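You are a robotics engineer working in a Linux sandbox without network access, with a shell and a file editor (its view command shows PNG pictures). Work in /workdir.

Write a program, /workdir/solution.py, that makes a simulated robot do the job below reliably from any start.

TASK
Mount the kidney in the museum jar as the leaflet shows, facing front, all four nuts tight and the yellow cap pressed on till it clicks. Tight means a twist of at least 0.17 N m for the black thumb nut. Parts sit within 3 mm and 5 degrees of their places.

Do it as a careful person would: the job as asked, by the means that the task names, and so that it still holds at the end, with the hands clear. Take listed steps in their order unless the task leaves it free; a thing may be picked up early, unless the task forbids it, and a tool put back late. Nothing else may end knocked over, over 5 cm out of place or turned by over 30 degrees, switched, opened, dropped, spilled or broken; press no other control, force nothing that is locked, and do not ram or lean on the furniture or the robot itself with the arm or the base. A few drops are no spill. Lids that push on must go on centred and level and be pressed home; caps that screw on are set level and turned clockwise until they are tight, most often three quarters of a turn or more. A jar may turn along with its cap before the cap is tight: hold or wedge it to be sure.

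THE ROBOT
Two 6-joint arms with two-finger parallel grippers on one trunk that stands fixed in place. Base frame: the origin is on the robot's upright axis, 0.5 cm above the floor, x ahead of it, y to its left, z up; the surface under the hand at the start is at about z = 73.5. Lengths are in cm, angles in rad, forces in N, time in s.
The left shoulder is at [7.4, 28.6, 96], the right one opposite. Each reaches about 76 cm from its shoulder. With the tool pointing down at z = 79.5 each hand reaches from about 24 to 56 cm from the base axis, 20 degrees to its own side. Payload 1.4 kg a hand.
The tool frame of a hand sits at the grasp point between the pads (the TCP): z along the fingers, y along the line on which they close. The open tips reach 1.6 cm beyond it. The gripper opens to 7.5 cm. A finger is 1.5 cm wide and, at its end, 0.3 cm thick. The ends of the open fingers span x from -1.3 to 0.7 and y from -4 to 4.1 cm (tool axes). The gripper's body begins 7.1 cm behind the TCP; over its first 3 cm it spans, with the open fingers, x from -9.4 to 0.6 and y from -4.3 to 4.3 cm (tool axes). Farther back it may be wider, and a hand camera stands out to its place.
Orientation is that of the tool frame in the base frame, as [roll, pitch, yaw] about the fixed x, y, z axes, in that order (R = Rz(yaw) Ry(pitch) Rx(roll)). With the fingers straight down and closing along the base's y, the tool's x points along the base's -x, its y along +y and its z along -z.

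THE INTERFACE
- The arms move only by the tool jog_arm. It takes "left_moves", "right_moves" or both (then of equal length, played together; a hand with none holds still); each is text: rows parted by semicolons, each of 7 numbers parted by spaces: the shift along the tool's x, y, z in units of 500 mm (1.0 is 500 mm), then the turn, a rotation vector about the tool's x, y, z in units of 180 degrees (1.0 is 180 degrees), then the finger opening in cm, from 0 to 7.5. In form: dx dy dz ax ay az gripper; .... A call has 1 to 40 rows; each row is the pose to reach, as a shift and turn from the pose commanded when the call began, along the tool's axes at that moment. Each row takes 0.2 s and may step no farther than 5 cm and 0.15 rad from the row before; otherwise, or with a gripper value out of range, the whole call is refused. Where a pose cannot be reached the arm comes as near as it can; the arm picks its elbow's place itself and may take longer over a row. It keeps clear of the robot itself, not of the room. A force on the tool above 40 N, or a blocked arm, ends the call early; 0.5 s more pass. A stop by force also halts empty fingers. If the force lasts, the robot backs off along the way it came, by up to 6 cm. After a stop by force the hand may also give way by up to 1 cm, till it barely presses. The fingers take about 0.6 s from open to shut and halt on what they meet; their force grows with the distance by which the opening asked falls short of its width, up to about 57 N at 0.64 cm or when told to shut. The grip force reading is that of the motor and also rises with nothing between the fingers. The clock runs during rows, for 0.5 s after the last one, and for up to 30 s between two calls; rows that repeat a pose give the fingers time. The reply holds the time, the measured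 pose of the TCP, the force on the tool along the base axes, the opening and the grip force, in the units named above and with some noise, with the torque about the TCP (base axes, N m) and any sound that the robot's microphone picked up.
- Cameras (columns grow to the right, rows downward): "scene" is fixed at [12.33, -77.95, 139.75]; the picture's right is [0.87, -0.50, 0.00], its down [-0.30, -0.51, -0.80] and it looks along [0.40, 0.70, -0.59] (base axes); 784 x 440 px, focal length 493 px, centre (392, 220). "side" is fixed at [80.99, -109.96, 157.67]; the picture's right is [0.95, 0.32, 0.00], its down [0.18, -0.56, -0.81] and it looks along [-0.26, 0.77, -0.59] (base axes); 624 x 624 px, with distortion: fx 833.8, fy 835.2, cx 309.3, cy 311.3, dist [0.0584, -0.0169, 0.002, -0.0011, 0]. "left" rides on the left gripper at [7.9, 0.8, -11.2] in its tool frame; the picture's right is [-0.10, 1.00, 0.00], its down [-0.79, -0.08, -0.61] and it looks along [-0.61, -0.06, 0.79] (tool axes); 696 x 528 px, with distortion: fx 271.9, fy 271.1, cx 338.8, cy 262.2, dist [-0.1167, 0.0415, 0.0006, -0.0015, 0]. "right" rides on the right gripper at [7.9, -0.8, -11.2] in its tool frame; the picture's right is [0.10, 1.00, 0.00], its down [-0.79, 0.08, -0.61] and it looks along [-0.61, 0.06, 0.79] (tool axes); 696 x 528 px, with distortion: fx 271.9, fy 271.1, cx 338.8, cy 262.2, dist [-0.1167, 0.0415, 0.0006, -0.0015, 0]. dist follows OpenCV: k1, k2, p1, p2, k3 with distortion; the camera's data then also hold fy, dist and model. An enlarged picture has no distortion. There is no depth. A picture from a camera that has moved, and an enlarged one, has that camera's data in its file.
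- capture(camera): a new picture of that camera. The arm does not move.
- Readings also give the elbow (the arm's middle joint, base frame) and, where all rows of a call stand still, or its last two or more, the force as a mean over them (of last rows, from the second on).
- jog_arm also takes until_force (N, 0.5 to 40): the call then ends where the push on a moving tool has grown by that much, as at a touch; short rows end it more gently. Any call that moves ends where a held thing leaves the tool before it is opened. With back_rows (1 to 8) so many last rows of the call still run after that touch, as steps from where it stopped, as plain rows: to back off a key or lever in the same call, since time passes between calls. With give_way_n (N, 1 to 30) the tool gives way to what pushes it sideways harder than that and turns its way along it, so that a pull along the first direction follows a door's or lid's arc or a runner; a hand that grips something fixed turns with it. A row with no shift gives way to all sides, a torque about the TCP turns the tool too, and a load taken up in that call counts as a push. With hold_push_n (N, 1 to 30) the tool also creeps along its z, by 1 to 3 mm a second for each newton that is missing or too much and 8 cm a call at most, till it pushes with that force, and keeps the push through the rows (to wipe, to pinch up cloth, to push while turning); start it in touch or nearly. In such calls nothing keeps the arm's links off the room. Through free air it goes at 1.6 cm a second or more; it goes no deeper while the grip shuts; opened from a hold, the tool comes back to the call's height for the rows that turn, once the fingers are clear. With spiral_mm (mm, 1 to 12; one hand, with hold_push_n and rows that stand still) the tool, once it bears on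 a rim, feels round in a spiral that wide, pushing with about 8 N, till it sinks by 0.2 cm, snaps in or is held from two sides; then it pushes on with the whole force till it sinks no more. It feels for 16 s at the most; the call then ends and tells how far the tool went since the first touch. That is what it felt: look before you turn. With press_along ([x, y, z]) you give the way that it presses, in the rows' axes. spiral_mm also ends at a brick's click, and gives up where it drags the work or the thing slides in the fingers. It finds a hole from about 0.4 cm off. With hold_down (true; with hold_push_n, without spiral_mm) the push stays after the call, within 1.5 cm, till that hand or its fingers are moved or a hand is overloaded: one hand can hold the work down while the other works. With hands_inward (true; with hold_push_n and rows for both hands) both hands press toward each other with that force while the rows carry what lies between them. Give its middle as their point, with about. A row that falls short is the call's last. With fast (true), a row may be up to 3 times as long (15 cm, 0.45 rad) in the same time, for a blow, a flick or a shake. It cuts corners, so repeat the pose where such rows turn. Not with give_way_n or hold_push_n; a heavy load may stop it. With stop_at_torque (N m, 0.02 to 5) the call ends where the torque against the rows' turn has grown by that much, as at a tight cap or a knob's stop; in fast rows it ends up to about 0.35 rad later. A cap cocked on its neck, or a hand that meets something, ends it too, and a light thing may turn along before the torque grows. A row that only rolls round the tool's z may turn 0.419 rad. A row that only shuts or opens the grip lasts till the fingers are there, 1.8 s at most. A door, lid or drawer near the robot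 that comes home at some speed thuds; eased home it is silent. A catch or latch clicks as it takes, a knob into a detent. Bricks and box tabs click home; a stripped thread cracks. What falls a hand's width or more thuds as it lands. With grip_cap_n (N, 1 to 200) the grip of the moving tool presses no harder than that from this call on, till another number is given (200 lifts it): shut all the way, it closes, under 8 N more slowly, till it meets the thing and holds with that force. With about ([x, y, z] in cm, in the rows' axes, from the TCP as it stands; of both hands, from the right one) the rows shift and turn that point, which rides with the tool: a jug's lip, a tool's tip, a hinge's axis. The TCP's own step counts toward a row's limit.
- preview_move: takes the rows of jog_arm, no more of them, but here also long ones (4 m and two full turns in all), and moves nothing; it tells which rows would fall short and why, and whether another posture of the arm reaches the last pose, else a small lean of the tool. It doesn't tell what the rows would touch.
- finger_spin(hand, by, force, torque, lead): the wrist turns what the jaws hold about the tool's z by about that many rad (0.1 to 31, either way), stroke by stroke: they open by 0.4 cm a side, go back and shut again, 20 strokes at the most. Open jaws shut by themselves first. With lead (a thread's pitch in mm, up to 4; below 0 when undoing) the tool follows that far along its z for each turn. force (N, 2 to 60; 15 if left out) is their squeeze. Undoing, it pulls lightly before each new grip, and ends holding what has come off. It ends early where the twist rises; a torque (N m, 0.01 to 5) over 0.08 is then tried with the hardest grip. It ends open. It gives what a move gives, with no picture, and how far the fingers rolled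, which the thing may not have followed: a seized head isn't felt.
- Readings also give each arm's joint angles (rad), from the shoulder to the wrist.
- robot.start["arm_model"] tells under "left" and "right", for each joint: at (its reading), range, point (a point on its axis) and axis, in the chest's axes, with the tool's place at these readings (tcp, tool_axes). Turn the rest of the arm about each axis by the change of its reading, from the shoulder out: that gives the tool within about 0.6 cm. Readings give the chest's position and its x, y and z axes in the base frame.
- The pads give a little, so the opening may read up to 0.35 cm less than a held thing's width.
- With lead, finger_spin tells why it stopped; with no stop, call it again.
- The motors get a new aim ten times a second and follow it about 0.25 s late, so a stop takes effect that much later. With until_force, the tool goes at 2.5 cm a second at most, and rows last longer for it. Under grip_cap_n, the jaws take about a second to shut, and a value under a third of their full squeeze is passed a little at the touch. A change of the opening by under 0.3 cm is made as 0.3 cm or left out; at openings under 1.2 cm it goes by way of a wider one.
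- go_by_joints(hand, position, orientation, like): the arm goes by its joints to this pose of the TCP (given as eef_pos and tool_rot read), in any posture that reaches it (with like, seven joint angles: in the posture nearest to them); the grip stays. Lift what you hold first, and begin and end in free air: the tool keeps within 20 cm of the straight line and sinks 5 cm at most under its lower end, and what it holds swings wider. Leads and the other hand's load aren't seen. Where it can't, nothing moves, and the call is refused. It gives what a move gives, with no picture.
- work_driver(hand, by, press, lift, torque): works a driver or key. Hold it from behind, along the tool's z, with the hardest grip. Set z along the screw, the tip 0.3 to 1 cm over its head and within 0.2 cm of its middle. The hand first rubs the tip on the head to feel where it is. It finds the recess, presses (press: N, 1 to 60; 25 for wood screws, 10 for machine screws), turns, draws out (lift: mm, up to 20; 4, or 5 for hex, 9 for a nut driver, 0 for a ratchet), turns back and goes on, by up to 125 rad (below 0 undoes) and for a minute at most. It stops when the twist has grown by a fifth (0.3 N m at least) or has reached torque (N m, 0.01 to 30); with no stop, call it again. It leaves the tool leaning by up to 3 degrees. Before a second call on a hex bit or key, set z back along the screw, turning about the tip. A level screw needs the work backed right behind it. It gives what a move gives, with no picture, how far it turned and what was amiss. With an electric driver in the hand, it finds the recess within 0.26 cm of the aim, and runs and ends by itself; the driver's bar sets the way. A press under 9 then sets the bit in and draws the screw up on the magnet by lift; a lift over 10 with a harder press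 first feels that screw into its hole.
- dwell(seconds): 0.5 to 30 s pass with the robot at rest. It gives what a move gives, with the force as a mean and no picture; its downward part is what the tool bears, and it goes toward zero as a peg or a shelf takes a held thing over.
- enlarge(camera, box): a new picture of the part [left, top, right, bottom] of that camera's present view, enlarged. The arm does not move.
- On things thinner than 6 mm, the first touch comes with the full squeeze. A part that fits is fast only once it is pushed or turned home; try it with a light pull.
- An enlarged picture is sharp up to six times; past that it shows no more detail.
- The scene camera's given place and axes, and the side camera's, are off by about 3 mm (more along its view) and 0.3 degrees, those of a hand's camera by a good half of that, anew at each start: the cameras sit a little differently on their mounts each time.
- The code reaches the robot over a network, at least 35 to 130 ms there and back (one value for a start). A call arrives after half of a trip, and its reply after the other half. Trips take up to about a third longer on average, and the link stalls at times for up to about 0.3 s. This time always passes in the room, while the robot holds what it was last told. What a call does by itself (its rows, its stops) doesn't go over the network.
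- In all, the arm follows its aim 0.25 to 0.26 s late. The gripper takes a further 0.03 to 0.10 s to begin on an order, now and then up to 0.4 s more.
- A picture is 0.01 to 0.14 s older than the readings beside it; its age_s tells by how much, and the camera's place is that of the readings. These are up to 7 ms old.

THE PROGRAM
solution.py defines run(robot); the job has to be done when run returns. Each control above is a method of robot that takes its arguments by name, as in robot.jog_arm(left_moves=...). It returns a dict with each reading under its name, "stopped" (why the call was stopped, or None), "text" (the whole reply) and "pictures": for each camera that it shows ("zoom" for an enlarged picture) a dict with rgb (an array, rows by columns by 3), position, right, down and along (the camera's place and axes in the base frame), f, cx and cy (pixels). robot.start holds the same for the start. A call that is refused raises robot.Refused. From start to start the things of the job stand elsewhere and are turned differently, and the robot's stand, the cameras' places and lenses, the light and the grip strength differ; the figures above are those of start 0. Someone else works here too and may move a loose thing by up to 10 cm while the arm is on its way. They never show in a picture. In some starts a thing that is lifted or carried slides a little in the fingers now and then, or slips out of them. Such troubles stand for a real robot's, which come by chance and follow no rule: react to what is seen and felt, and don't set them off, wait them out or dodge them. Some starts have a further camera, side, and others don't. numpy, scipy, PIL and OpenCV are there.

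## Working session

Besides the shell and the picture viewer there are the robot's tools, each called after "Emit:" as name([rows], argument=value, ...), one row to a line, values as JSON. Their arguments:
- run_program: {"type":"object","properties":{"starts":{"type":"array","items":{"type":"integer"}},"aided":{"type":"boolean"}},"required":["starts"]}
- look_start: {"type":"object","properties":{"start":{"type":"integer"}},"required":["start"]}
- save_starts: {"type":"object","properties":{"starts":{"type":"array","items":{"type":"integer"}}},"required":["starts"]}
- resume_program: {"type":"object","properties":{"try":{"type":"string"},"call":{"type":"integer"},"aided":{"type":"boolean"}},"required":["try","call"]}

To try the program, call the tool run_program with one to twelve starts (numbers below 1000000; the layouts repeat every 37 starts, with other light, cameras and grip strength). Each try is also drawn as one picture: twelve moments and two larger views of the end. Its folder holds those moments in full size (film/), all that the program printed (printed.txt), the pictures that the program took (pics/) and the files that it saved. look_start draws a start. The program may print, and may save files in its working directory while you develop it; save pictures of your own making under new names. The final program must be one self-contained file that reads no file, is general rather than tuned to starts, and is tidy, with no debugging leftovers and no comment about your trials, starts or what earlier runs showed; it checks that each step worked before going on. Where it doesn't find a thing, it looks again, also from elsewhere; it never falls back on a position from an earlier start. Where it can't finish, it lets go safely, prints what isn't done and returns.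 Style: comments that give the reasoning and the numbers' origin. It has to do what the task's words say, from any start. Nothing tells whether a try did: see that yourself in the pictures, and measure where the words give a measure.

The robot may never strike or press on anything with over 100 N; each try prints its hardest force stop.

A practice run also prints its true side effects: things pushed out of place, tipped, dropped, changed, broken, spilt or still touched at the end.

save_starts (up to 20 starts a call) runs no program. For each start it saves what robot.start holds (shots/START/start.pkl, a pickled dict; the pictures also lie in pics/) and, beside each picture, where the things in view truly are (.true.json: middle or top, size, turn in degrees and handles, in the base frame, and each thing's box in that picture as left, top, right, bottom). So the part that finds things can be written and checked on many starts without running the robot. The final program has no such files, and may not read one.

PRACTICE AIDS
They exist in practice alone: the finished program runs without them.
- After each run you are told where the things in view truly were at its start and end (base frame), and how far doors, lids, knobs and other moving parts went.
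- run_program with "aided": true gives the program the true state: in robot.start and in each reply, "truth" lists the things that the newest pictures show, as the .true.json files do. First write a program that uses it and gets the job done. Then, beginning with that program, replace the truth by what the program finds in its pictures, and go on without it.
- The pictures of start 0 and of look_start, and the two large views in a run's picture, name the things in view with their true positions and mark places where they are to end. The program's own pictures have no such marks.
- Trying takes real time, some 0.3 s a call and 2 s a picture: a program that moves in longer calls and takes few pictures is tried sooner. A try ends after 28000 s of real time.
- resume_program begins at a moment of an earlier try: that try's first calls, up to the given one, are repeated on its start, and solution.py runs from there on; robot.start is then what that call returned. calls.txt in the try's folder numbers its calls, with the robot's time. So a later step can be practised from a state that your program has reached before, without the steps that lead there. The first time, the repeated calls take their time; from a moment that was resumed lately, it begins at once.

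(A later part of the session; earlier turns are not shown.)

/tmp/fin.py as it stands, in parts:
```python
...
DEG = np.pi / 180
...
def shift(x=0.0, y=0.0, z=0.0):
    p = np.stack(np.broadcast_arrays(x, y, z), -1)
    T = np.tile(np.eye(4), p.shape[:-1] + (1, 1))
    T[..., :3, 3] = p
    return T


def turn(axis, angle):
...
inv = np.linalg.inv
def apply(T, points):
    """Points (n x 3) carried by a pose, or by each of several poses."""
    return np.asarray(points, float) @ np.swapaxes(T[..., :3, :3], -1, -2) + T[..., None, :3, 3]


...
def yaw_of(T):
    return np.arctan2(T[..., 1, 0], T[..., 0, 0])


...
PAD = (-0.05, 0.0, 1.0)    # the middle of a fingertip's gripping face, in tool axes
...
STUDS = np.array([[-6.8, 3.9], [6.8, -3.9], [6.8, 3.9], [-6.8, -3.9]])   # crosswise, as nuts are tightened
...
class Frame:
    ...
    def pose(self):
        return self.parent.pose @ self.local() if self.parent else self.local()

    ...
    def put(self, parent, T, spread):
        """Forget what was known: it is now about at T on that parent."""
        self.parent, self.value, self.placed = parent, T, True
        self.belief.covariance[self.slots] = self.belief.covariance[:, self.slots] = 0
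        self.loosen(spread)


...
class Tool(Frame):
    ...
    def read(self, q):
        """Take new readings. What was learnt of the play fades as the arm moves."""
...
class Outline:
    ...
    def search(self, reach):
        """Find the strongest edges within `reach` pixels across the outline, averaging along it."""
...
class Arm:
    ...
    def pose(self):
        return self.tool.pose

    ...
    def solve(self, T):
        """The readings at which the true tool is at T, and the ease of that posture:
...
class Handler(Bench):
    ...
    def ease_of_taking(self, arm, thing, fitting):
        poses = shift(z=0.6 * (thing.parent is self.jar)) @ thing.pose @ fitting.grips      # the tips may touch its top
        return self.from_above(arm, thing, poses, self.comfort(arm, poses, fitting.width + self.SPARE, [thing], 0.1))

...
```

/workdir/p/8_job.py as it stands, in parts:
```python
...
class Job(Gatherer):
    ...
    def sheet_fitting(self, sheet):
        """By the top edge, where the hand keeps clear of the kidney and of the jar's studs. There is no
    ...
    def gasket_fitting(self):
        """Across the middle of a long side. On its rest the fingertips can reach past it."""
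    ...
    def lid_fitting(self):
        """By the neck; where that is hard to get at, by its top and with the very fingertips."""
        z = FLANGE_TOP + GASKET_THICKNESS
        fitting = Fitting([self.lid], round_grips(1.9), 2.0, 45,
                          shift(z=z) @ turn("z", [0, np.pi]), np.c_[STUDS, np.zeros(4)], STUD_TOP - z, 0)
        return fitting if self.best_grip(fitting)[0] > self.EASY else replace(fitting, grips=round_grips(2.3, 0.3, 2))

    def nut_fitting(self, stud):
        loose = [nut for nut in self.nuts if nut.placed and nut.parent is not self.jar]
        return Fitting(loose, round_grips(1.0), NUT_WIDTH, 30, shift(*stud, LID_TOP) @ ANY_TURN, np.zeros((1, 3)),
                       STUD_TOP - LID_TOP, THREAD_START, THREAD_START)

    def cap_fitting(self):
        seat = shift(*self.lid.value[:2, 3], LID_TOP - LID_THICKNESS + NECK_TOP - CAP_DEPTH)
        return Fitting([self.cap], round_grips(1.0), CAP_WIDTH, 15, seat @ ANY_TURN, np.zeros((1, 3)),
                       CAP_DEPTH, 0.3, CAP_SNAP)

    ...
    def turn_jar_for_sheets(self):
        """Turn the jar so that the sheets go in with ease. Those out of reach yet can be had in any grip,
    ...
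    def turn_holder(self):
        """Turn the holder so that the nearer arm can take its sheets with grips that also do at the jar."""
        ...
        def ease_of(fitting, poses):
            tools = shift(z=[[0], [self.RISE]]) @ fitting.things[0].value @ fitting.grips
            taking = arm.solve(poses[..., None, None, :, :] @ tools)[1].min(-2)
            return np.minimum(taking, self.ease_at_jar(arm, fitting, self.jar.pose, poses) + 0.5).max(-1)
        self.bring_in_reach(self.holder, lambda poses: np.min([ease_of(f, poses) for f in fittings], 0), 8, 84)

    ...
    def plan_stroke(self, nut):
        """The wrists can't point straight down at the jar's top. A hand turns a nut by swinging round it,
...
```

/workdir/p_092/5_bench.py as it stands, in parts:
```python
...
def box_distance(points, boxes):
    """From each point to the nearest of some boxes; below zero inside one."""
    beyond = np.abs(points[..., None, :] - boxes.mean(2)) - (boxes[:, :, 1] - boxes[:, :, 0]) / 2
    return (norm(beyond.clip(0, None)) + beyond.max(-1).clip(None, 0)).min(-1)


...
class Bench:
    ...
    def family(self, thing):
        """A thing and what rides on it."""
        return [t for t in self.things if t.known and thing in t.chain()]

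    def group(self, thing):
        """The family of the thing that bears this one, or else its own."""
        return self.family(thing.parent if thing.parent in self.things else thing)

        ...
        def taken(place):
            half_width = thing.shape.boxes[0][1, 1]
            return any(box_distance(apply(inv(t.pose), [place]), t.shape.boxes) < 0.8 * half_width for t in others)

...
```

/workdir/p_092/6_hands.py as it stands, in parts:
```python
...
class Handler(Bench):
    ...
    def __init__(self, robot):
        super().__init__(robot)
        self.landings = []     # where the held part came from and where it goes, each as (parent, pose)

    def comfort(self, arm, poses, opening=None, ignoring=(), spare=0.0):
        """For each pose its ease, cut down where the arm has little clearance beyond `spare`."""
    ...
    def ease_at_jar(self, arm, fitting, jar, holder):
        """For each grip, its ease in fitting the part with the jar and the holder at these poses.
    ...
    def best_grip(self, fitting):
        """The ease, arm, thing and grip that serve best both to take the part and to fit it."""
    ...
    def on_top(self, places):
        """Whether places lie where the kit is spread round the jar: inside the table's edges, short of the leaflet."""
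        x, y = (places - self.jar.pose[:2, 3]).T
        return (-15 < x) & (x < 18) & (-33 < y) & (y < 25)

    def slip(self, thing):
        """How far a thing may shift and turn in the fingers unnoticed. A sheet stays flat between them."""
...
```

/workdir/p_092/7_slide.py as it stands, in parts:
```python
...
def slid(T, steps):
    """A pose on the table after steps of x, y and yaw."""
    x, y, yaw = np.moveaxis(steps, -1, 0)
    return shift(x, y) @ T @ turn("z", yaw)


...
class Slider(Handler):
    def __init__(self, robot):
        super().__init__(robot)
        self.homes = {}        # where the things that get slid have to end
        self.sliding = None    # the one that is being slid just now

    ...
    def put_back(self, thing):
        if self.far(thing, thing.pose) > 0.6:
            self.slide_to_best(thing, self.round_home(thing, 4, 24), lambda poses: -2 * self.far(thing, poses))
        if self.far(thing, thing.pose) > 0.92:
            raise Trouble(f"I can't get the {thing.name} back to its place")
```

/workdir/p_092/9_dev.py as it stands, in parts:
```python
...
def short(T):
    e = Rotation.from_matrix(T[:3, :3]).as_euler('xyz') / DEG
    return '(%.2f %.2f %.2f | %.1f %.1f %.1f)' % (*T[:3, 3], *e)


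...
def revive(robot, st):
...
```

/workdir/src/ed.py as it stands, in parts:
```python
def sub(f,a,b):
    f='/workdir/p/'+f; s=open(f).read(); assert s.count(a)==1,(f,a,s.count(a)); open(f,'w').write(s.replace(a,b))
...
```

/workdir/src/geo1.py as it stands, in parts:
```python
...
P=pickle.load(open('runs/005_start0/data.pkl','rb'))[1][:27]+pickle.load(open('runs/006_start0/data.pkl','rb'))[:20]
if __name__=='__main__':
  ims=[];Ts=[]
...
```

```bash
cd /workdir && nproc && free -g | head -2 && cat > /tmp/kit.py <<'E'
import os, sys; os.chdir('/tmp')
import glob
exec(''.join(open(f).read() for f in sorted(glob.glob('/workdir/p/[1-9]*.py'))))
class R: start=None
P={}
for f in sorted(glob.glob('/workdir/runs/0[89]*_start*/cp_02.pkl')):
    try: b=revive(R(),f)
    except Exception as e: continue
    for t in b.gasket,b.holder,b.lid,b.cap,*b.nuts:
        P.setdefault(t.name,[]).append((inv(b.jar.pose)@t.pose)[:2,3])
for k,v in P.items(): print(k,len(v),np.min(v,0).round(),np.max(v,0).round())
E
python /tmp/kit.py; grep -n "on_top" p/*.py | cut -c1-140; ./L 095.192 'STEP 5' 'xxxx' 150 | head -60
```

```text
2
               total        used        free      shared  buff/cache   available
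Mem:               3           0           3           0           0           3
gasket 50 [-30. -15.] [-18.  -4.]
holder 50 [-26.   2.] [-14.  18.]
lid 50 [ -3. -14.] [34. 17.]
cap 50 [ 14. -20.] [43. -0.]
nut 200 [  2. -22.] [30.  5.]
p/6_hands.py:140:    def on_top(self, places):
p/7_slide.py:59:        goals = goals[(self.space(thing, goals) > 2) & self.on_top(goals[:, :2, 3])]
p/7z_fallen.py:45:        return places[self.on_top(places[:, :2])]
[178 412s] ===== STEP 5 the gasket on the jar clock 203.1 MB 228
[178 412s] grip left 1.6208189506446748 (0.43 4.05 1.30 | 180.0 22.5 -0.0)
[187 425s] o027 1.4s l:0.97 gasket (39.30 30.21 1.40 | 0.0 0.0 -111.5) d0.03
[191 429s] o028 0.3s l:0.97 gasket (39.29 30.21 1.40 | 0.0 -0.0 -111.5) d0.01
[194 432s] shut 2.45
[195 434s] < jog_arm stopped in row 6 (left hand): the held thing left the tool; the commanded pose is now the measured one ['stopped in row 6 (left h
[195 435s] TROUBLE the left arm stopped in row 6 (left hand): the held thing left the tool; the commanded pose is now the measured one
[204 444s] o029 0.6s l:0.91 r:0.86 s:0.92 holder (62.20 20.23 -0.00 | 0.0 -0.0 -65.7) d0.27
[207 447s] o030 0.5s l:0.80 r:0.76 jar (49.50 1.29 0.00 | 0.0 0.0 -92.3) d0.01
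[211 451s] o031 1.0s l:0.87 r:0.91 s:0.91 lid (55.19 -32.86 0.00 | 0.0 -0.0 -35.5) d0.01
[215 458s] guess 4.6s gasket l(39 30 0.83) s(39 30 0.76) r(39 29 0.67) l(37 25 0.35) s(37 25 0.30) r(37 25 0.29) s(36 28 0.29)
[219 464s] o032 1.8s l:0.97 r:0.96 s:0.97 gasket (39.35 30.12 1.41 | 0.1 0.1 -110.7) d0.88
[219 464s] grip left 1.724097868362111 (0.43 4.05 1.30 | 180.0 22.5 -0.0)
[225 470s] o033 0.7s l:0.97 gasket (39.36 30.15 1.42 | 0.1 0.1 -110.7) d0.04
[228 473s] o034 0.4s l:0.97 gasket (39.38 30.17 1.41 | 0.1 0.1 -110.7) d0.03
[231 476s] shut 2.42
[233 489s] < jog_arm stopped in row 38 (left hand): the held thing left the tool; the commanded pose is now the measured one ['stopped in row 38 (left
[233 489s] TROUBLE the left arm stopped in row 38 (left hand): the held thing left the tool; the commanded pose is now the measured one
[238 495s] o035 2.0s l:-0.03 r:-0.05 gasket (-2.50 -2.50 15.73 | -6.3 11.3 -157.8) d0.00
[238 497s] o036 1.9s l:-0.02 r:-0.04 gasket (-2.50 0.00 15.73 | 3.2 7.3 -156.3) d0.00
[238 501s] o037 3.7s l:-0.01 r:-0.03 gasket (-2.50 2.50 15.73 | 12.6 3.1 -155.4) d0.00
[238 506s] o038 4.9s l:-0.01 r:-0.01 gasket (0.00 -2.50 15.73 | -9.4 4.1 -156.8) d0.00
[238 510s] o039 4.1s l:-0.03 r:-0.02 gasket (0.00 0.00 16.73 | 0.0 0.0 -156.5) d0.00
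[238 515s] o040 5.4s l:-0.01 r:-0.06 gasket (0.00 2.50 15.73 | 9.4 -4.1 -156.8) d0.00
[238 519s] o041 3.5s l:-0.01 r:-0.04 gasket (2.50 -2.50 15.73 | -12.6 -3.1 -155.4) d0.00
[238 521s] o042 1.8s l:-0.01 r:-0.02 gasket (2.50 0.00 15.73 | -3.2 -7.3 -156.3) d0.00
[238 522s] o043 1.8s l:-0.01 r:-0.05 gasket (2.50 2.50 15.73 | 6.3 -11.3 -157.8) d0.00
[238 522s] lies [3.08 2.5 1.43 3.03 2.8 2.67 3.31 2.88 1.71]
[241 534s] o044 3.0s l:0.80/-0.01 r:0.78/-0.03 jar (49.50 1.29 -0.00 | 0.0 0.0 -92.3) d0.00; gasket (2.50 -2.58 15.73 | -12.5 -3.1 -155.3) d0.08
[248 541s] o045 0.7s l:0.92 r:0.87 s:0.92 holder (62.20 20.22 -0.00 | 0.0 -0.0 -65.6) d0.02
[251 544s] o046 0.5s l:0.77 r:0.76 jar (49.52 1.28 0.00 | 0.0 0.0 -92.3) d0.02
[255 547s] o047 0.5s l:0.87 r:0.92 s:0.91 lid (55.19 -32.86 -0.00 | 0.0 -0.0 -35.5) d0.01
[259 555s] guess 5.8s gasket l(40 -2 0.94) r(40 -3 0.90) s(40 -3 0.20) l(39 3 0.33) l(41 -8 0.32) r(39 2 0.30) r(41 -8 0.28)
[262 560s] o048 1.2s l:0.98 r:0.86 gasket (40.11 -2.84 1.05 | 11.4 -0.1 -79.0) d5.64
[266 568s] o049 5.5s l:0.07 r:0.04 s:0.07 gasket (32.07 -4.29 0.51 | -0.1 0.0 -80.0) d0.00
[270 579s] o050 7.5s l:-0.00 r:-0.01 s:-0.00 gasket (37.77 9.75 0.57 | -0.0 0.0 -80.0) d0.00
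[274 589s] o051 5.6s l:-0.03 r:-0.00 s:0.00 gasket (42.45 -14.39 0.60 | 0.0 -0.0 -75.0) d0.00
[278 599s] o052 5.1s l:-0.01 r:-0.02 s:-0.04 gasket (30.83 -9.32 0.56 | 0.0 0.0 -155.0) d0.00
[284 608s] guess 2.4s gasket s(43 -14 0.16) s(42 -17 0.14) s(36 -10 0.08) r(50 -4 0.09) r(52 -5 0.09) r(50 -2 0.08) r(42 -9 0.09)
[287 613s] o053 2.5s r:0.01 s:-0.02 gasket (43.91 -14.54 0.79 | -0.0 -0.0 -170.0) d0.00
[290 617s] o054 1.7s r:-0.02 s:-0.01 gasket (43.42 -15.83 0.72 | -0.0 -0.0 -80.0) d0.00
[292 620s] o055 0.4s s:-0.02 gasket (36.33 -9.67 0.70 | -0.0 -0.0 -145.0) d0.00
[295 623s] o056 1.6s r:0.02 s:0.02 gasket (43.94 -14.56 0.78 | 0.0 -0.0 -65.0) d0.00
[298 629s] o057 3.6s r:-0.02 s:-0.02 gasket (41.99 -13.85 0.70 | -0.0 -0.0 -160.0) d0.00
[304 643s] guess 7.1s gasket r(40 -3 0.87) l(40 -2 0.84) s(40 -3 0.46) s(37 -0 0.39) l(37 1 0.34) r(37 -1 0.31) r(47 -1 0.22)
[308 653s] o058 6.5s l:-0.02 r:-0.02 s:0.55 gasket (37.30 -0.68 1.01 | -1.3 -0.2 -163.4) d0.60
[311 664s] o059 6.0s l:-0.02 r:-0.00 gasket (42.19 -14.63 0.66 | -0.0 0.0 -80.0) d0.00
[315 672s] o060 5.5s l:-0.02 r:-0.00 s:0.50 gasket (31.69 -4.61 0.09 | 18.2 -0.7 -84.3) d0.85
[319 682s] o061 5.0s l:0.98 r:0.51 s:0.98 gasket (40.11 -3.00 1.03 | 11.4 -0.0 -79.0) d5.27
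[323 694s] o062 7.5s l:-0.04 r:-0.01 s:-0.03 gasket (29.01 -0.35 0.18 | 0.1 0.1 -180.0) d0.00
[329 704s] guess 3.2s gasket l(40 -2 0.90) r(40 -3 0.71) l(39 3 0.32) r(38 6 0.19) l(48 -1 0.21) r(47 -1 0.17) r(31 -4 0.18)
[333 716s] o063 8.1s l:-0.01 r:-0.02 s:-0.00 gasket (37.77 4.28 1.17 | 0.0 -0.0 -80.0) d0.00
[337 725s] o064 4.7s l:-0.01 r:-0.03 s:-0.00 gasket (37.75 4.35 1.17 | 0.0 0.0 -80.0) d0.00
[340 734s] o065 4.2s l:-0.02 r:-0.04 gasket (31.64 -3.85 0.52 | -0.0 -0.0 -80.0) d0.00
[344 742s] o066 5.0s l:-0.00 r:-0.01 s:-0.00 gasket (39.27 8.52 -0.06 | -0.0 0.0 -90.0) d0.00
[347 749s] o067 2.5s l:-0.02 r:-0.00 gasket (30.44 -2.84 0.01 | -0.1 -0.0 -175.0) d0.00
[353 757s] guess 2.4s gasket s(40 -3 0.69) s(37 -1 0.38) s(47 -1 0.27) r(41 -3 0.03) s(51 -5 0.19) s(42 -8 0.16) s(38 9 0.16)
[355 760s] o068 0.4s s:-0.03 gasket (37.00 -1.33 0.70 | 0.0 -0.0 -165.0) d0.00
[358 764s] o069 2.6s l:-0.00 s:0.03 gasket (37.67 9.00 0.70 | -0.0 -0.0 -80.0) d0.00
[360 767s] o070 0.4s s:-0.00 gasket (29.00 -0.67 0.70 | 0.0 -0.0 -180.0) d0.00
```

```bash
cd /workdir && sed -n '/def find(self/,$p' p/5_bench.py; ./m 095.192 2 700 o048_
```

```text
    def find(self, thing, views):
        """Follow up the likely places in wide views with enlarged ones, till the thing's outline fits.
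        The kit lies round the jar; what someone has moved is within 10 cm of where it was."""
        chance = round_about(self.jar.pose[:2, 3] if self.jar.known else (55, 8), 50)
        if thing.parent is self.table:
            chance += 4 * round_about(thing.pose[:2, 3], 13)
        places = guesses(views, thing.name, self.table, chance)
        cameras, tried = [view.camera for view in views], []
        low = [self.rest, self.cap, *self.nuts] * (not thing.round)      # a flat part may lie over these
        others = [t for t in self.things if t.known and t not in low]

        def taken(place):
            half_width = thing.shape.boxes[0][1, 1]
            return any(box_distance(apply(inv(t.pose), [place]), t.shape.boxes) < 0.8 * half_width for t in others)

        for camera, place, yaw, _ in places:
            if taken(place) or any(norm(place - p) < 2 and abs(yaw - y) < 0.3 for p, y in tried) or len(tried) == 5:
                continue
            tried.append((place, yaw))
            saved = self.belief.save()
            self.lay(thing, place, yaw)
            self.belief.sight(thing, camera, place, 0.8)
            # A hand's camera may at first point 10 degrees off, so what it shows best counts, even if far away.
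            for view in views:
                reach = 4 * self.belief.doubt(thing, view.camera)
                near = [(score, tuple(p)) for c, p, _, score in places
                        if c is view.camera is not camera and norm((p - thing.pose[:3, 3])[:2]) < reach]
                if near:
                    self.belief.sight(thing, view.camera, np.array(max(near)[1]), 0.8)
            fallen = thing.round and thing in self.upset
            if fallen:
                self.tell_lie(thing, cameras)
            fits = self.look(cameras, self.family(thing))[thing]
            by_chance = fallen and sum(fit > SEEN for fit in fits) < 2      # of many lies, one may fit one picture
            if found(fits) and not by_chance and not taken([*thing.pose[:2, 3], place[2]]):
                agreeing = [view for view in views if not self.astray(view.camera, [thing])]
                if len(agreeing) < len(views) and not thing.round:      # a camera that was misled mustn't learn from it
                    self.belief.restore(saved)
                    return self.find(thing, agreeing)
                if thing is self.gasket and abs(thing.value[2, 3] - REST_HEIGHT) < 0.15:
                    self.rest.put(self.table, shift(z=-REST_HEIGHT) @ thing.value, np.zeros(6))
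                return True
            self.belief.restore(saved)
        return False

    def lookouts(self, arms):
        """Bring these arms to one lookout after the other, and yield the cameras to look with."""
        for x, y, z, inward, lean in self.LOOKOUTS:
            for arm in arms:
                T = shift(x, y * arm.outward, z) @ leaning(-inward * DEG * arm.outward, lean * DEG)
                if len(arms) == 2 or self.apart(arm, arm.solve(T)[0], self.other(arm).q) > 3:
                    self.travel(arm, T)
            yield [arm.camera for arm in arms] + [self.scene]

    def survey(self, things):
        """From above, with all cameras, check that things are where they were, and find those that
        aren't; if need be, look again from other places."""
        free = [arm for arm in self.arms if not arm.held]
        unchecked, large = [thing for thing in things if thing.known], [thing for thing in things if not thing.round]
        for cameras in self.lookouts(free):
            self.fits.clear()
            while unchecked:
                thing = unchecked.pop(0)
                thing.may_slide(0.4)
                thing.placed = found(self.look(cameras, self.family(thing))[thing])
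            lost = [thing for thing in things if not thing.known]
            if lost:
                area = [grid((30, 50, 80), (-52, 0, 48), [self.table.pose[2, 3]])]
                area += [thing.pose[:3, 3] + rectangle(18, 18, 0) for thing in lost if thing.parent is self.table]
                self.on_reply(self.robot.dwell(seconds=0.5))
                views = [camera.look(np.vstack(area)) for camera in cameras]
                for thing in lost:
                    self.find(thing, views)
            for arm in free:
                seen = [t for (c, t), fit in self.fits.items()
                        if c is not arm.camera and fit > SEEN and t in large and t.known]
                if self.astray(arm.camera, seen):      # learn that arm's errors anew
                    for frame in arm.shoulder, arm.tool:
                        frame.put(*frame.at_first)
                    for thing in things:
                        thing.placed = False
            if all(thing.known for thing in things):
                return
        raise Trouble("I can't find the " + " or the ".join(t.name for t in things if not t.known))
```

View /workdir/v/m.jpg

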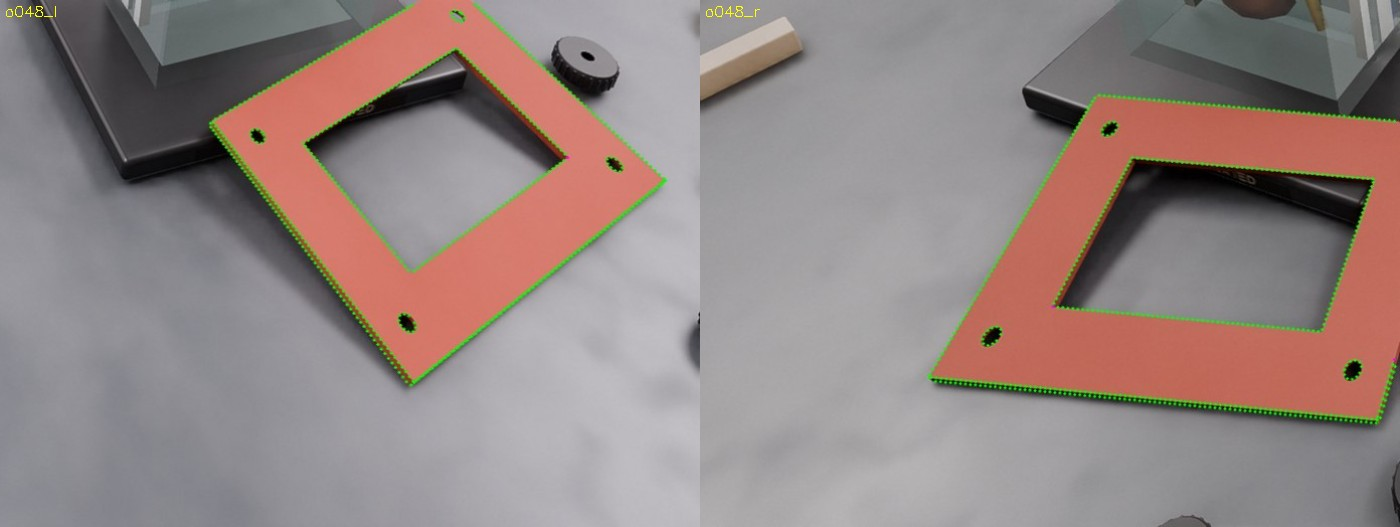

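```bash
cd /workdir && python - <<'E'
import sys; sys.path.insert(0,'src')
from ed import *
sub('5_bench.py', '''        def taken(place):
            half_width = thing.shape.boxes[0][1, 1]
            return any(box_distance(apply(inv(t.pose), [place]), t.shape.boxes) < 0.8 * half_width for t in others)
''', '''        def taken(place):
            """A thing's middle is half its width from the others, unless it has fallen and leans on one."""
            least = 0.1 if thing in self.upset and not thing.round else 0.8 * thing.shape.boxes[0][1, 1]
            return any(box_distance(apply(inv(t.pose), [place]), t.shape.boxes) < least for t in others)
''')
sub('6_hands.py', '''        """Whether places lie where the kit is spread round the jar: inside the table's edges, short of the leaflet."""
        x, y = (places - self.jar.pose[:2, 3]).T
        return (-15 < x) & (x < 18) & (-33 < y) & (y < 25)
''', '''        """Whether places lie where the kit is spread round the jar: inside the table's edges, short of the leaflet."""
        home = self.homes[self.jar]
        x, y = ((places - home[:2, 3]) @ home[:2, :2]).T
        return (-26 < x) & (x < 34) & (-17 < y) & (y < 17)
''')
sub('6_hands.py', '''        self.landings = []     # where''', '''        self.homes = {}        # where the things that get slid have to end
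        self.landings = []     # where''')
sub('7_slide.py', '''        self.homes = {}        # where the things that get slid have to end
        self.sliding = None    # the one that is being slid just now''', '''        self.sliding = None    # the thing that is being slid just now''')
sub('8_job.py', '''            tools = shift(z=[[0], [self.RISE]]) @ fitting.things[0].value @ fitting.grips
            taking = arm.solve(poses[..., None, None, :, :] @ tools)[1].min(-2)
            return np.minimum(taking, self.ease_at_jar(arm, fitting, self.jar.pose, poses) + 0.5).max(-1)
''', '''            tools = poses[..., None, :, :] @ fitting.things[0].value @ fitting.grips
            ease = np.minimum(np.minimum(arm.solve(tools)[1], arm.solve(shift(z=self.RISE) @ tools)[1]),
                              self.ease_at_jar(arm, fitting, self.jar.pose, poses) + 0.5)
            fair = ease > 0      # a slide ends up to 0.7 cm off, and the hand still has to clear the jar
            if fair.any():
                roomy = self.comfort(arm, tools[fair], fitting.width + self.SPARE, self.family(self.holder), 0.8)
                ease[fair] = np.minimum(ease[fair], roomy)
            return ease.max(-1)
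''')
E
cat t13.py; cat > /tmp/sweep.py <<'E'
import os, sys; os.chdir('/tmp')
os.environ['OMP_NUM_THREADS']='1'; os.environ['OPENBLAS_NUM_THREADS']='1'
import glob, warnings; warnings.simplefilter('ignore')
exec(''.join(open(f).read() for f in sorted(glob.glob('/workdir/p/[1-9]*.py'))))
def log(*a): pass
class R: start=None
rng=np.random.default_rng(int(sys.argv[1]))
def slide(s,thing,step,*a):
    step=step+rng.normal(size=3)*[0.3,0.3,0.04]; thing.value=slid(thing.value,step); OUT.append('%s(%.0f,%.0f,%.0f)'%(thing.name[0],*(step*[1,1,57.3])))
Slider.slide=slide
def plan(b):
    global OUT; OUT=[]; bad=False
    def rec(tag,e,lim=0.1):
        nonlocal bad
        OUT.append('%s%.1f%s'%(tag,e,'!!' if e<=lim else '')); bad|=e<=lim
    for sh in b.plate,b.mount:
        F=b.sheet_fitting(sh)
        for k in range(2):
            if b.best_grip(F)[0] < (b.EASY if k==0 else 0.1):
                b.turn_jar_for_sheets()
                if b.best_grip(F)[0] < b.EASY: b.turn_holder()
        rec(sh.name[0],b.best_grip(F)[0]); sh.put(b.jar,F.seats[0],np.zeros(6))
    try: b.put_back(b.holder)
    except Trouble: rec('back',0)
    F=b.gasket_fitting(); rec('G',b.best_grip(F)[0]); b.gasket.put(b.jar,F.seats[0],np.zeros(6))
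    F=b.lid_fitting(); rec('L',b.best_grip(F)[0]); b.lid.put(b.jar,F.seats[0],np.zeros(6))
    for st in STUDS:
        F=b.nut_fitting(st); e,a,n,g=b.best_grip(F); rec('n',e); n.put(b.jar,shift(z=.48)@F.seats[0],np.zeros(6))
        try: OUT.append('s%d'%len(b.plan_stroke(n)[2]))
        except Trouble: rec('s',0)
    rec('C',b.best_grip(b.cap_fitting())[0])
    return bad
def desc(b): return ' '.join('%d,%d,%d'%(*t.pose[:2,3].round(),round(yaw_of(t.pose)/DEG)) for t in (b.jar,b.holder))
def variant(f,a,x,y):
    b=revive(R(),f); J=shift(*b.jar.value[:2,3]); M=shift(x,y)@J@turn('z',a*DEG)@inv(J)
    for t in b.things:
        if t.parent is b.table: t.value=M@t.value
    b.homes={t:t.pose for t in (b.jar,b.holder)}
    return b
if __name__=='__main__':
  fs={int(re.search(r'start(\d+)',f).group(1))%37:f for f in sorted(glob.glob('/workdir/runs/0[89][125]_start*/cp_02.pkl')) if not re.search('155|159|198|167|168|187',f)}
  jobs=[('/workdir/runs/095_start198/cp_02.pkl',0,0,0)]
  while len(jobs)<int(sys.argv[2]):
    f=fs[rng.choice(list(fs))]; a=rng.choice([0,0,45,-45]); x=rng.choice([-5,0,5]); y=rng.choice([-10,-5,0,5,10,20]) if a==0 else rng.choice([-5,0,5])
    p=revive(R(),f).jar.pose[:2,3]+[x,y]
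    if 45.5<p[0]<(56 if a==0 else 53) and -10<p[1]<14: jobs.append((f,a,x,y))
  for j in jobs:
    t=time.time(); b=variant(*j); d=desc(b); bad=plan(b)
    print('BAD' if bad else 'ok ',j[0][14:26],*j[1:],'|',d,'|',*OUT,'%ds'%(time.time()-t),flush=True)
E
(timeout 560 python /tmp/sweep.py 1 22 > /tmp/sw1.txt 2>&1 & timeout 560 python /tmp/sweep.py 2 22 > /tmp/sw2.txt 2>&1; wait); cat /tmp/sw1.txt /tmp/sw2.txt
```

```text
import warnings; warnings.simplefilter('ignore')
_follow = Arm.follow
RNG = np.random.default_rng(int(time.time() * 1000) % 100000)
DROPPED = set()
def follow(s, corners, pace=4.0):
    if s.held and pace == 2.5 and s.held.name not in DROPPED:
        DROPPED.add(s.held.name)
        c = np.vstack([s.q, np.atleast_2d(corners)])
        fine = np.vstack([np.linspace(a, b, 120) for a, b in zip(c, c[1:])]); P = forward(fine)[:, :3, 3]
        along = np.r_[0, np.cumsum(norm(np.diff(P, axis=0)))]; d = along[-1] - RNG.uniform(0.5, 6)
        _follow(s, fine[along < d][::-9][::-1], pace)
        print('drop', s.held.name, round(d), round(along[-1]))
        s.fingers(s.width + 1.2); _follow(s, s.solve(shift(z=2) @ s.pose)[0]); s.fingers(0, 20); checkpoint(DEV['bench'], 'drop')
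        raise Slipped('test drop')
    return _follow(s, corners, pace)
Arm.follow = follow
def run(robot):
    part(robot, 5, 6, matching(robot, '081_*/cp_05.pkl'))
BAD 095_start198 0 0 0 | 47,1,-129 69,11,-108 | j(0,-0,-21) h(-6,2,-29) b-17.8!! k-12.8!! h(6,-2,27) G1.4 L3.1 n2.9 s13 n3.4 s26 n2.4 s26 n0.4 s19 C0.6 72s
BAD 081_start164 -45 -5 0 | 46,-8,-137 71,0,-120 | b1.5 k3.3 G2.1 L3.2 n3.2 s17 n2.6 s27 n0.2 s28 n-41.2!! s18 C-38.3!! 7s
ok  092_start184 0 0 10 | 54,13,-95 67,32,-111 | j(-0,-0,8) h(-2,-0,63) b3.0 k3.2 h(2,0,-62) G1.5 L3.3 n3.5 s18 n3.2 s20 n3.1 s13 n3.1 s26 C3.2 24s
ok  095_start195 0 -5 0 | 47,1,-92 62,20,-73 | b2.3 k3.5 G2.9 L3.0 n3.1 s19 n3.1 s25 n3.0 s18 n3.0 s27 C3.4 10s
ok  095_start196 0 0 0 | 48,-7,-95 53,17,-93 | h(-0,-0,5) b2.9 k3.2 G2.0 L3.1 n3.0 s15 n3.0 s27 n3.5 s20 n3.1 s20 C3.8 31s
ok  092_start188 0 0 -5 | 50,0,-82 65,17,-94 | h(0,-0,30) b3.1 k3.4 h(-0,0,-32) G1.6 L3.2 n3.1 s18 n3.2 s22 n3.2 s16 n3.3 s23 C3.1 36s
ok  095_start190 -45 -5 -5 | 52,-2,-105 63,19,-97 | j(-0,0,9) h(0,-1,28) b2.9 k2.7 h(0,1,-29) G1.6 L3.3 n3.5 s16 n2.9 s24 n3.0 s17 n3.0 s20 C3.3 27s
BAD 092_start182 -45 -5 5 | 48,11,-139 71,23,-167 | b3.1 k3.2 G2.1 L3.1 n3.3 s18 n3.1 s27 n3.1 s23 n2.7 s25 C-57.6!! 9s
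ok  091_start166 -45 0 0 | 52,-8,-148 73,-4,-120 | b0.7 k2.0 G1.0 L3.2 n3.3 s11 n3.3 s25 n3.2 s24 n0.6 s14 C3.3 33s
ok  092_start186 0 0 10 | 54,3,-79 57,27,-66 | b3.0 k3.4 G2.1 L3.2 n3.2 s16 n3.0 s18 n3.4 s14 n3.8 s20 C3.8 8s
BAD 092_start185 -45 -5 0 | 46,-7,-141 72,-8,-162 | b3.2 k3.0 G0.1 L2.5 n3.0 s16 n1.8 s28 n2.3 s27 n2.3 s18 C-44.0!! 7s
ok  092_start185 45 -5 5 | 46,-2,-51 47,25,-72 | b3.2 k3.6 G0.8 L3.2 n3.0 s23 n2.9 s24 n2.9 s17 n2.2 s26 C3.8 7s
BAD 095_start192 -45 0 5 | 50,6,-137 73,11,-126 | b-27.3!! k2.3 G1.5 L3.2 n3.6 s15 n2.8 s24 n3.1 s18 n1.7 s20 C3.0 25s
ok  092_start178 0 0 0 | 52,-7,-97 62,13,-104 | j(0,0,10) h(-1,0,27) b2.1 k3.6 h(1,-0,-26) G1.7 L3.2 n3.0 s15 n3.3 s23 n3.0 s17 n3.3 s18 C3.1 25s
ok  092_start177 0 0 5 | 50,1,-95 57,21,-126 | h(-4,6,40) h(4,-6,5) b1.5 k3.4 h(-0,1,-44) G1.9 L3.3 n3.0 s17 n3.1 s23 n3.0 s18 n3.0 s21 C3.2 27s
BAD 092_start182 -45 -5 -5 | 48,1,-139 71,13,-167 | j(0,-0,-1) j(0,-0,-8) b2.1 k3.3 G2.1 L3.5 n2.9 s13 n3.1 s26 n3.3 s27 n2.8 s18 C-57.6!! 9s
ok  095_start195 0 -5 -10 | 47,-9,-92 62,10,-73 | b2.5 k3.1 G1.7 L3.0 n3.0 s16 n3.1 s28 n3.3 s21 n3.0 s22 C3.1 8s
ok  095_start195 0 -5 0 | 47,1,-92 62,20,-73 | b2.3 k3.5 G2.9 L3.0 n3.1 s19 n3.1 s25 n3.0 s18 n3.0 s27 C3.4 10s
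BAD 091_start173 45 0 0 | 49,13,-36 37,35,-24 | b3.2 k3.7 G-29.6!! L-24.3!! n3.1 s28 n3.4 s17 n3.0 s16 n1.7 s27 C-28.6!! 6s
BAD 092_start180 45 0 0 | 50,3,-40 38,24,-79 | b3.1 k3.4 G-27.0!! L-35.5!! n3.5 s25 n3.3 s17 n3.2 s10 n3.0 s26 C3.1 8s
ok  081_start164 0 0 0 | 51,-8,-92 63,16,-75 | b1.2 k3.3 G2.2 L3.1 n3.8 s15 n3.7 s26 n3.1 s19 n3.0 s19 C3.4 8s
ok  095_start195 0 -5 -5 | 47,-4,-92 62,15,-73 | b3.0 k3.0 G2.9 L2.9 n3.1 s17 n3.1 s28 n3.2 s20 n3.0 s24 C3.0 9s
BAD 095_start198 0 0 0 | 47,1,-129 69,11,-108 | j(1,-0,-19) h(-6,2,-28) b-17.5!! h(2,0,-0) k-14.4!! h(4,-2,32) G1.4 L3.8 n3.0 s13 n3.1 s25 n2.6 s25 n0.4 s19 C0.6 55s
ok  091_start175 0 -5 5 | 55,11,-94 63,36,-78 | j(-0,0,5) h(0,-0,27) b2.0 k2.8 h(-0,0,-26) G1.6 L1.4 n3.0 s16 n3.1 s18 n3.1 s12 n2.9 s23 C3.2 22s
BAD 091_start165 45 -5 -5 | 47,-3,-40 40,21,-60 | b3.2 k3.8 G1.3 L-32.4!! n3.2 s25 n3.0 s21 n3.1 s14 n3.6 s26 C3.2 7s
ok  091_start169 0 -5 -5 | 49,-8,-86 52,13,-110 | h(0,0,16) b2.6 k3.2 G1.4 L3.1 n3.3 s16 n3.2 s28 n2.9 s19 n3.0 s20 C3.6 33s
ok  091_start166 0 0 5 | 52,-3,-103 64,15,-75 | j(-0,-0,12) b1.9 k3.5 G1.8 L3.0 n3.0 s16 n3.5 s23 n3.8 s17 n2.9 s19 C3.0 9s
ok  095_start196 0 5 20 | 53,13,-95 58,37,-93 | j(-1,0,7) h(2,0,38) b3.0 k3.5 h(-2,-1,-37) G1.9 L3.5 n3.0 s18 n3.1 s20 n3.0 s13 n3.0 s26 C2.4 27s
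ok  092_start180 0 0 -10 | 50,-7,-85 56,17,-124 | b2.3 k2.6 G2.1 L3.3 n3.5 s15 n3.2 s28 n3.1 s18 n3.0 s20 C3.8 8s
ok  092_start177 45 0 0 | 50,-4,-50 41,15,-81 | b3.2 k3.8 G0.8 L3.2 n3.2 s19 n3.0 s20 n3.0 s15 n3.8 s22 C3.8 7s
BAD 091_start173 -45 0 0 | 49,13,-126 71,25,-114 | j(0,-0,-2) b-22.9!! k-17.2!! G1.8 L3.1 n3.1 s17 n3.0 s28 n3.3 s20 n2.9 s24 C1.8 47s
BAD 092_start183 45 -5 -5 | 52,6,-42 42,30,-20 | b3.2 k3.8 G-26.1!! L-32.0!! n3.1 s24 n2.9 s16 n3.0 s10 n3.4 s26 C3.3 7s
BAD 081_start164 -45 -5 5 | 46,-3,-137 71,5,-120 | b0.8 k3.1 G2.1 L3.2 n3.1 s15 n2.4 s28 n-28.7!! s28 n-41.2!! s20 C-38.3!! 7s
BAD 092_start183 45 -5 -5 | 52,6,-42 42,30,-20 | b3.2 k3.8 G-26.1!! L-32.0!! n3.1 s24 n2.9 s16 n3.0 s10 n3.4 s26 C3.3 7s
ok  091_start169 0 -5 0 | 49,-3,-86 52,18,-110 | h(0,-1,20) b2.6 k3.0 h(-1,1,-18) G2.2 L2.9 n3.0 s17 n3.2 s25 n2.9 s18 n3.0 s22 C3.1 37s
ok  092_start178 45 0 5 | 52,-2,-52 46,19,-59 | b3.2 k3.8 G1.8 L0.7 n3.3 s18 n3.0 s17 n3.1 s11 n3.0 s20 C3.6 6s
BAD 092_start184 -45 -5 0 | 49,3,-140 72,7,-156 | b2.0 k0.8 G2.1 L3.3 n3.1 s14 n3.0 s25 n3.0 s21 n0.6 s19 C-47.4!! 8s
BAD 092_start186 45 -5 0 | 49,-7,-34 34,13,-21 | b2.9 k2.2 G-31.4!! L1.4 n3.0 s20 n3.4 s20 n2.9 s15 n3.7 s27 C3.1 6s
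ok  095_start193 0 -5 -5 | 54,-9,-88 70,12,-123 | h(-6,4,24) h(4,-3,33) b3.2 k3.0 h(2,-0,-62) G1.8 L3.1 n3.2 s13 n3.0 s23 n3.5 s17 n3.1 s17 C3.8 27s
ok  092_start180 0 5 -5 | 55,-2,-85 61,22,-124 | h(-6,2,44) b2.3 k3.2 h(6,-2,-39) G2.0 L3.3 n3.1 s15 n3.5 s19 n3.3 s15 n3.0 s18 C3.7 22s
BAD 095_start193 0 -5 10 | 54,6,-88 70,27,-123 | h(-2,-0,-17) b-22.3!! h(-5,4,43) h(5,-4,32) k3.1 h(2,-0,-64) G1.8 L3.5 n3.0 s17 n3.0 s17 n3.0 s13 n3.0 s24 C3.8 44s
BAD 092_start177 -45 0 0 | 50,-4,-140 69,5,-171 | j(-0,0,-20) h(0,2,-14) b-30.0!! k3.0 G1.6 L3.8 n3.3 s12 n3.0 s24 n2.8 s26 n2.8 s12 C0.8 59s
BAD 092_start185 -45 0 0 | 51,-7,-141 77,-8,-162 | b3.2 k2.1 G-7.7!! L3.2 n3.2 s12 n2.9 s27 n2.9 s26 n2.7 s15 C-38.8!! 8s
BAD 091_start173 45 0 -5 | 49,8,-36 37,30,-24 | b3.2 k3.5 G-29.6!! L-26.0!! n3.1 s28 n3.1 s16 n2.8 s13 n3.6 s27 C-31.5!! 5s
```

```bash
cd /workdir && cat > /tmp/k5.py <<'E'
import sys; sys.argv=['x','1']; __name__='x'
exec(open('/tmp/sweep.py').read())
def log(*a): print(*a)
OUT=[]
b=variant('/workdir/runs/095_start198/cp_02.pkl',0,0,0)
arm=b.left
for a in range(-40,41,8):
    J=slid(b.jar.pose,np.array([0,0,a*DEG]))
    print(a,[ [round(float(b.ease_at_jar(ar,b.sheet_fitting(s),J,b.holder.pose).max()),1) for s in (b.plate,b.mount)] for ar in b.arms])
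b.turn_jar_for_sheets(); b.turn_holder()
for sh in b.plate,:
  F=b.sheet_fitting(sh)
  aj=b.ease_at_jar(arm,F,b.jar.pose,b.holder.pose)
  et=b.ease_of_taking(arm,sh,F)
  poses=sh.pose@F.grips
  s0=arm.solve(poses)[1]; s1=arm.solve(shift(z=3.5)@poses)[1]; c=b.comfort(arm,poses,F.width+b.SPARE,[sh],0.1)
  for i in np.flatnonzero((aj>-0.5)&(np.minimum(s0,s1)>-0.5)):
    print(short(F.grips[i]), np.round([aj[i],et[i],s0[i],s1[i],c[i]],2))
print(np.unique(np.round(apply(F.grips,[PAD])[:,0,0],1),return_counts=True))
E
python /tmp/k5.py
```

```text
-40 [[6.8, 7.4], [10.7, 10.4]]
-32 [[5.5, 6.0], [11.5, 11.4]]
-24 [[3.9, 4.5], [11.5, 11.6]]
-16 [[1.9, 2.9], [11.5, 11.5]]
-8 [[-2.9, -2.6], [11.6, 11.6]]
0 [[-5.6, -4.2], [11.6, 11.4]]
8 [[-4.6, -3.5], [11.1, 11.4]]
16 [[-1.8, -0.7], [9.8, 10.1]]
24 [[2.8, 3.3], [8.3, 8.8]]
32 [[4.5, 5.0], [7.0, 7.6]]
40 [[5.9, 6.4], [5.7, 6.2]]
plan jar -5.602166813386923 2.227329425730486 (array([  0.,   0., -20.]), 'left', '(-6.70 -0.75 14.41 | 180.0 46.0 -90.0)')
plan jar 2.2333609457649297 2.227329425730486 False
plan holder -17.502823590317448 1.8191882927498664 (array([ -6.,   2., -28.]), 'left', '(-5.49 -4.11 3.22 | -180.0 49.0 -115.0)')
plan holder 0.08570367535332613 1.8191882927498664 None
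(-3.35 -0.00 11.06 | 180.0 69.0 -0.0) [ 2.57 -0.39  0.16 -0.39  0.16]
(-3.33 -0.00 11.01 | 180.0 72.0 -0.0) [3.07 0.   0.8  0.33 0.8 ]
(-3.32 -0.00 10.96 | 180.0 75.0 -0.0) [2.56 0.   1.47 1.07 1.47]
(-2.35 -0.00 11.06 | 180.0 69.0 -0.0) [ 2.37 -0.39  0.27 -0.39  0.27]
(-2.33 -0.00 11.01 | 180.0 72.0 -0.0) [2.98 0.   0.9  0.42 0.9 ]
(-0.55 -0.00 11.06 | 180.0 69.0 -0.0) [ 1.93 -1.09  0.39 -0.39 -1.09]
(array([-4.3, -3.3, -1.5,  1.5,  3.3,  4.3]), array([23, 21, 24, 24, 21, 23]))
```

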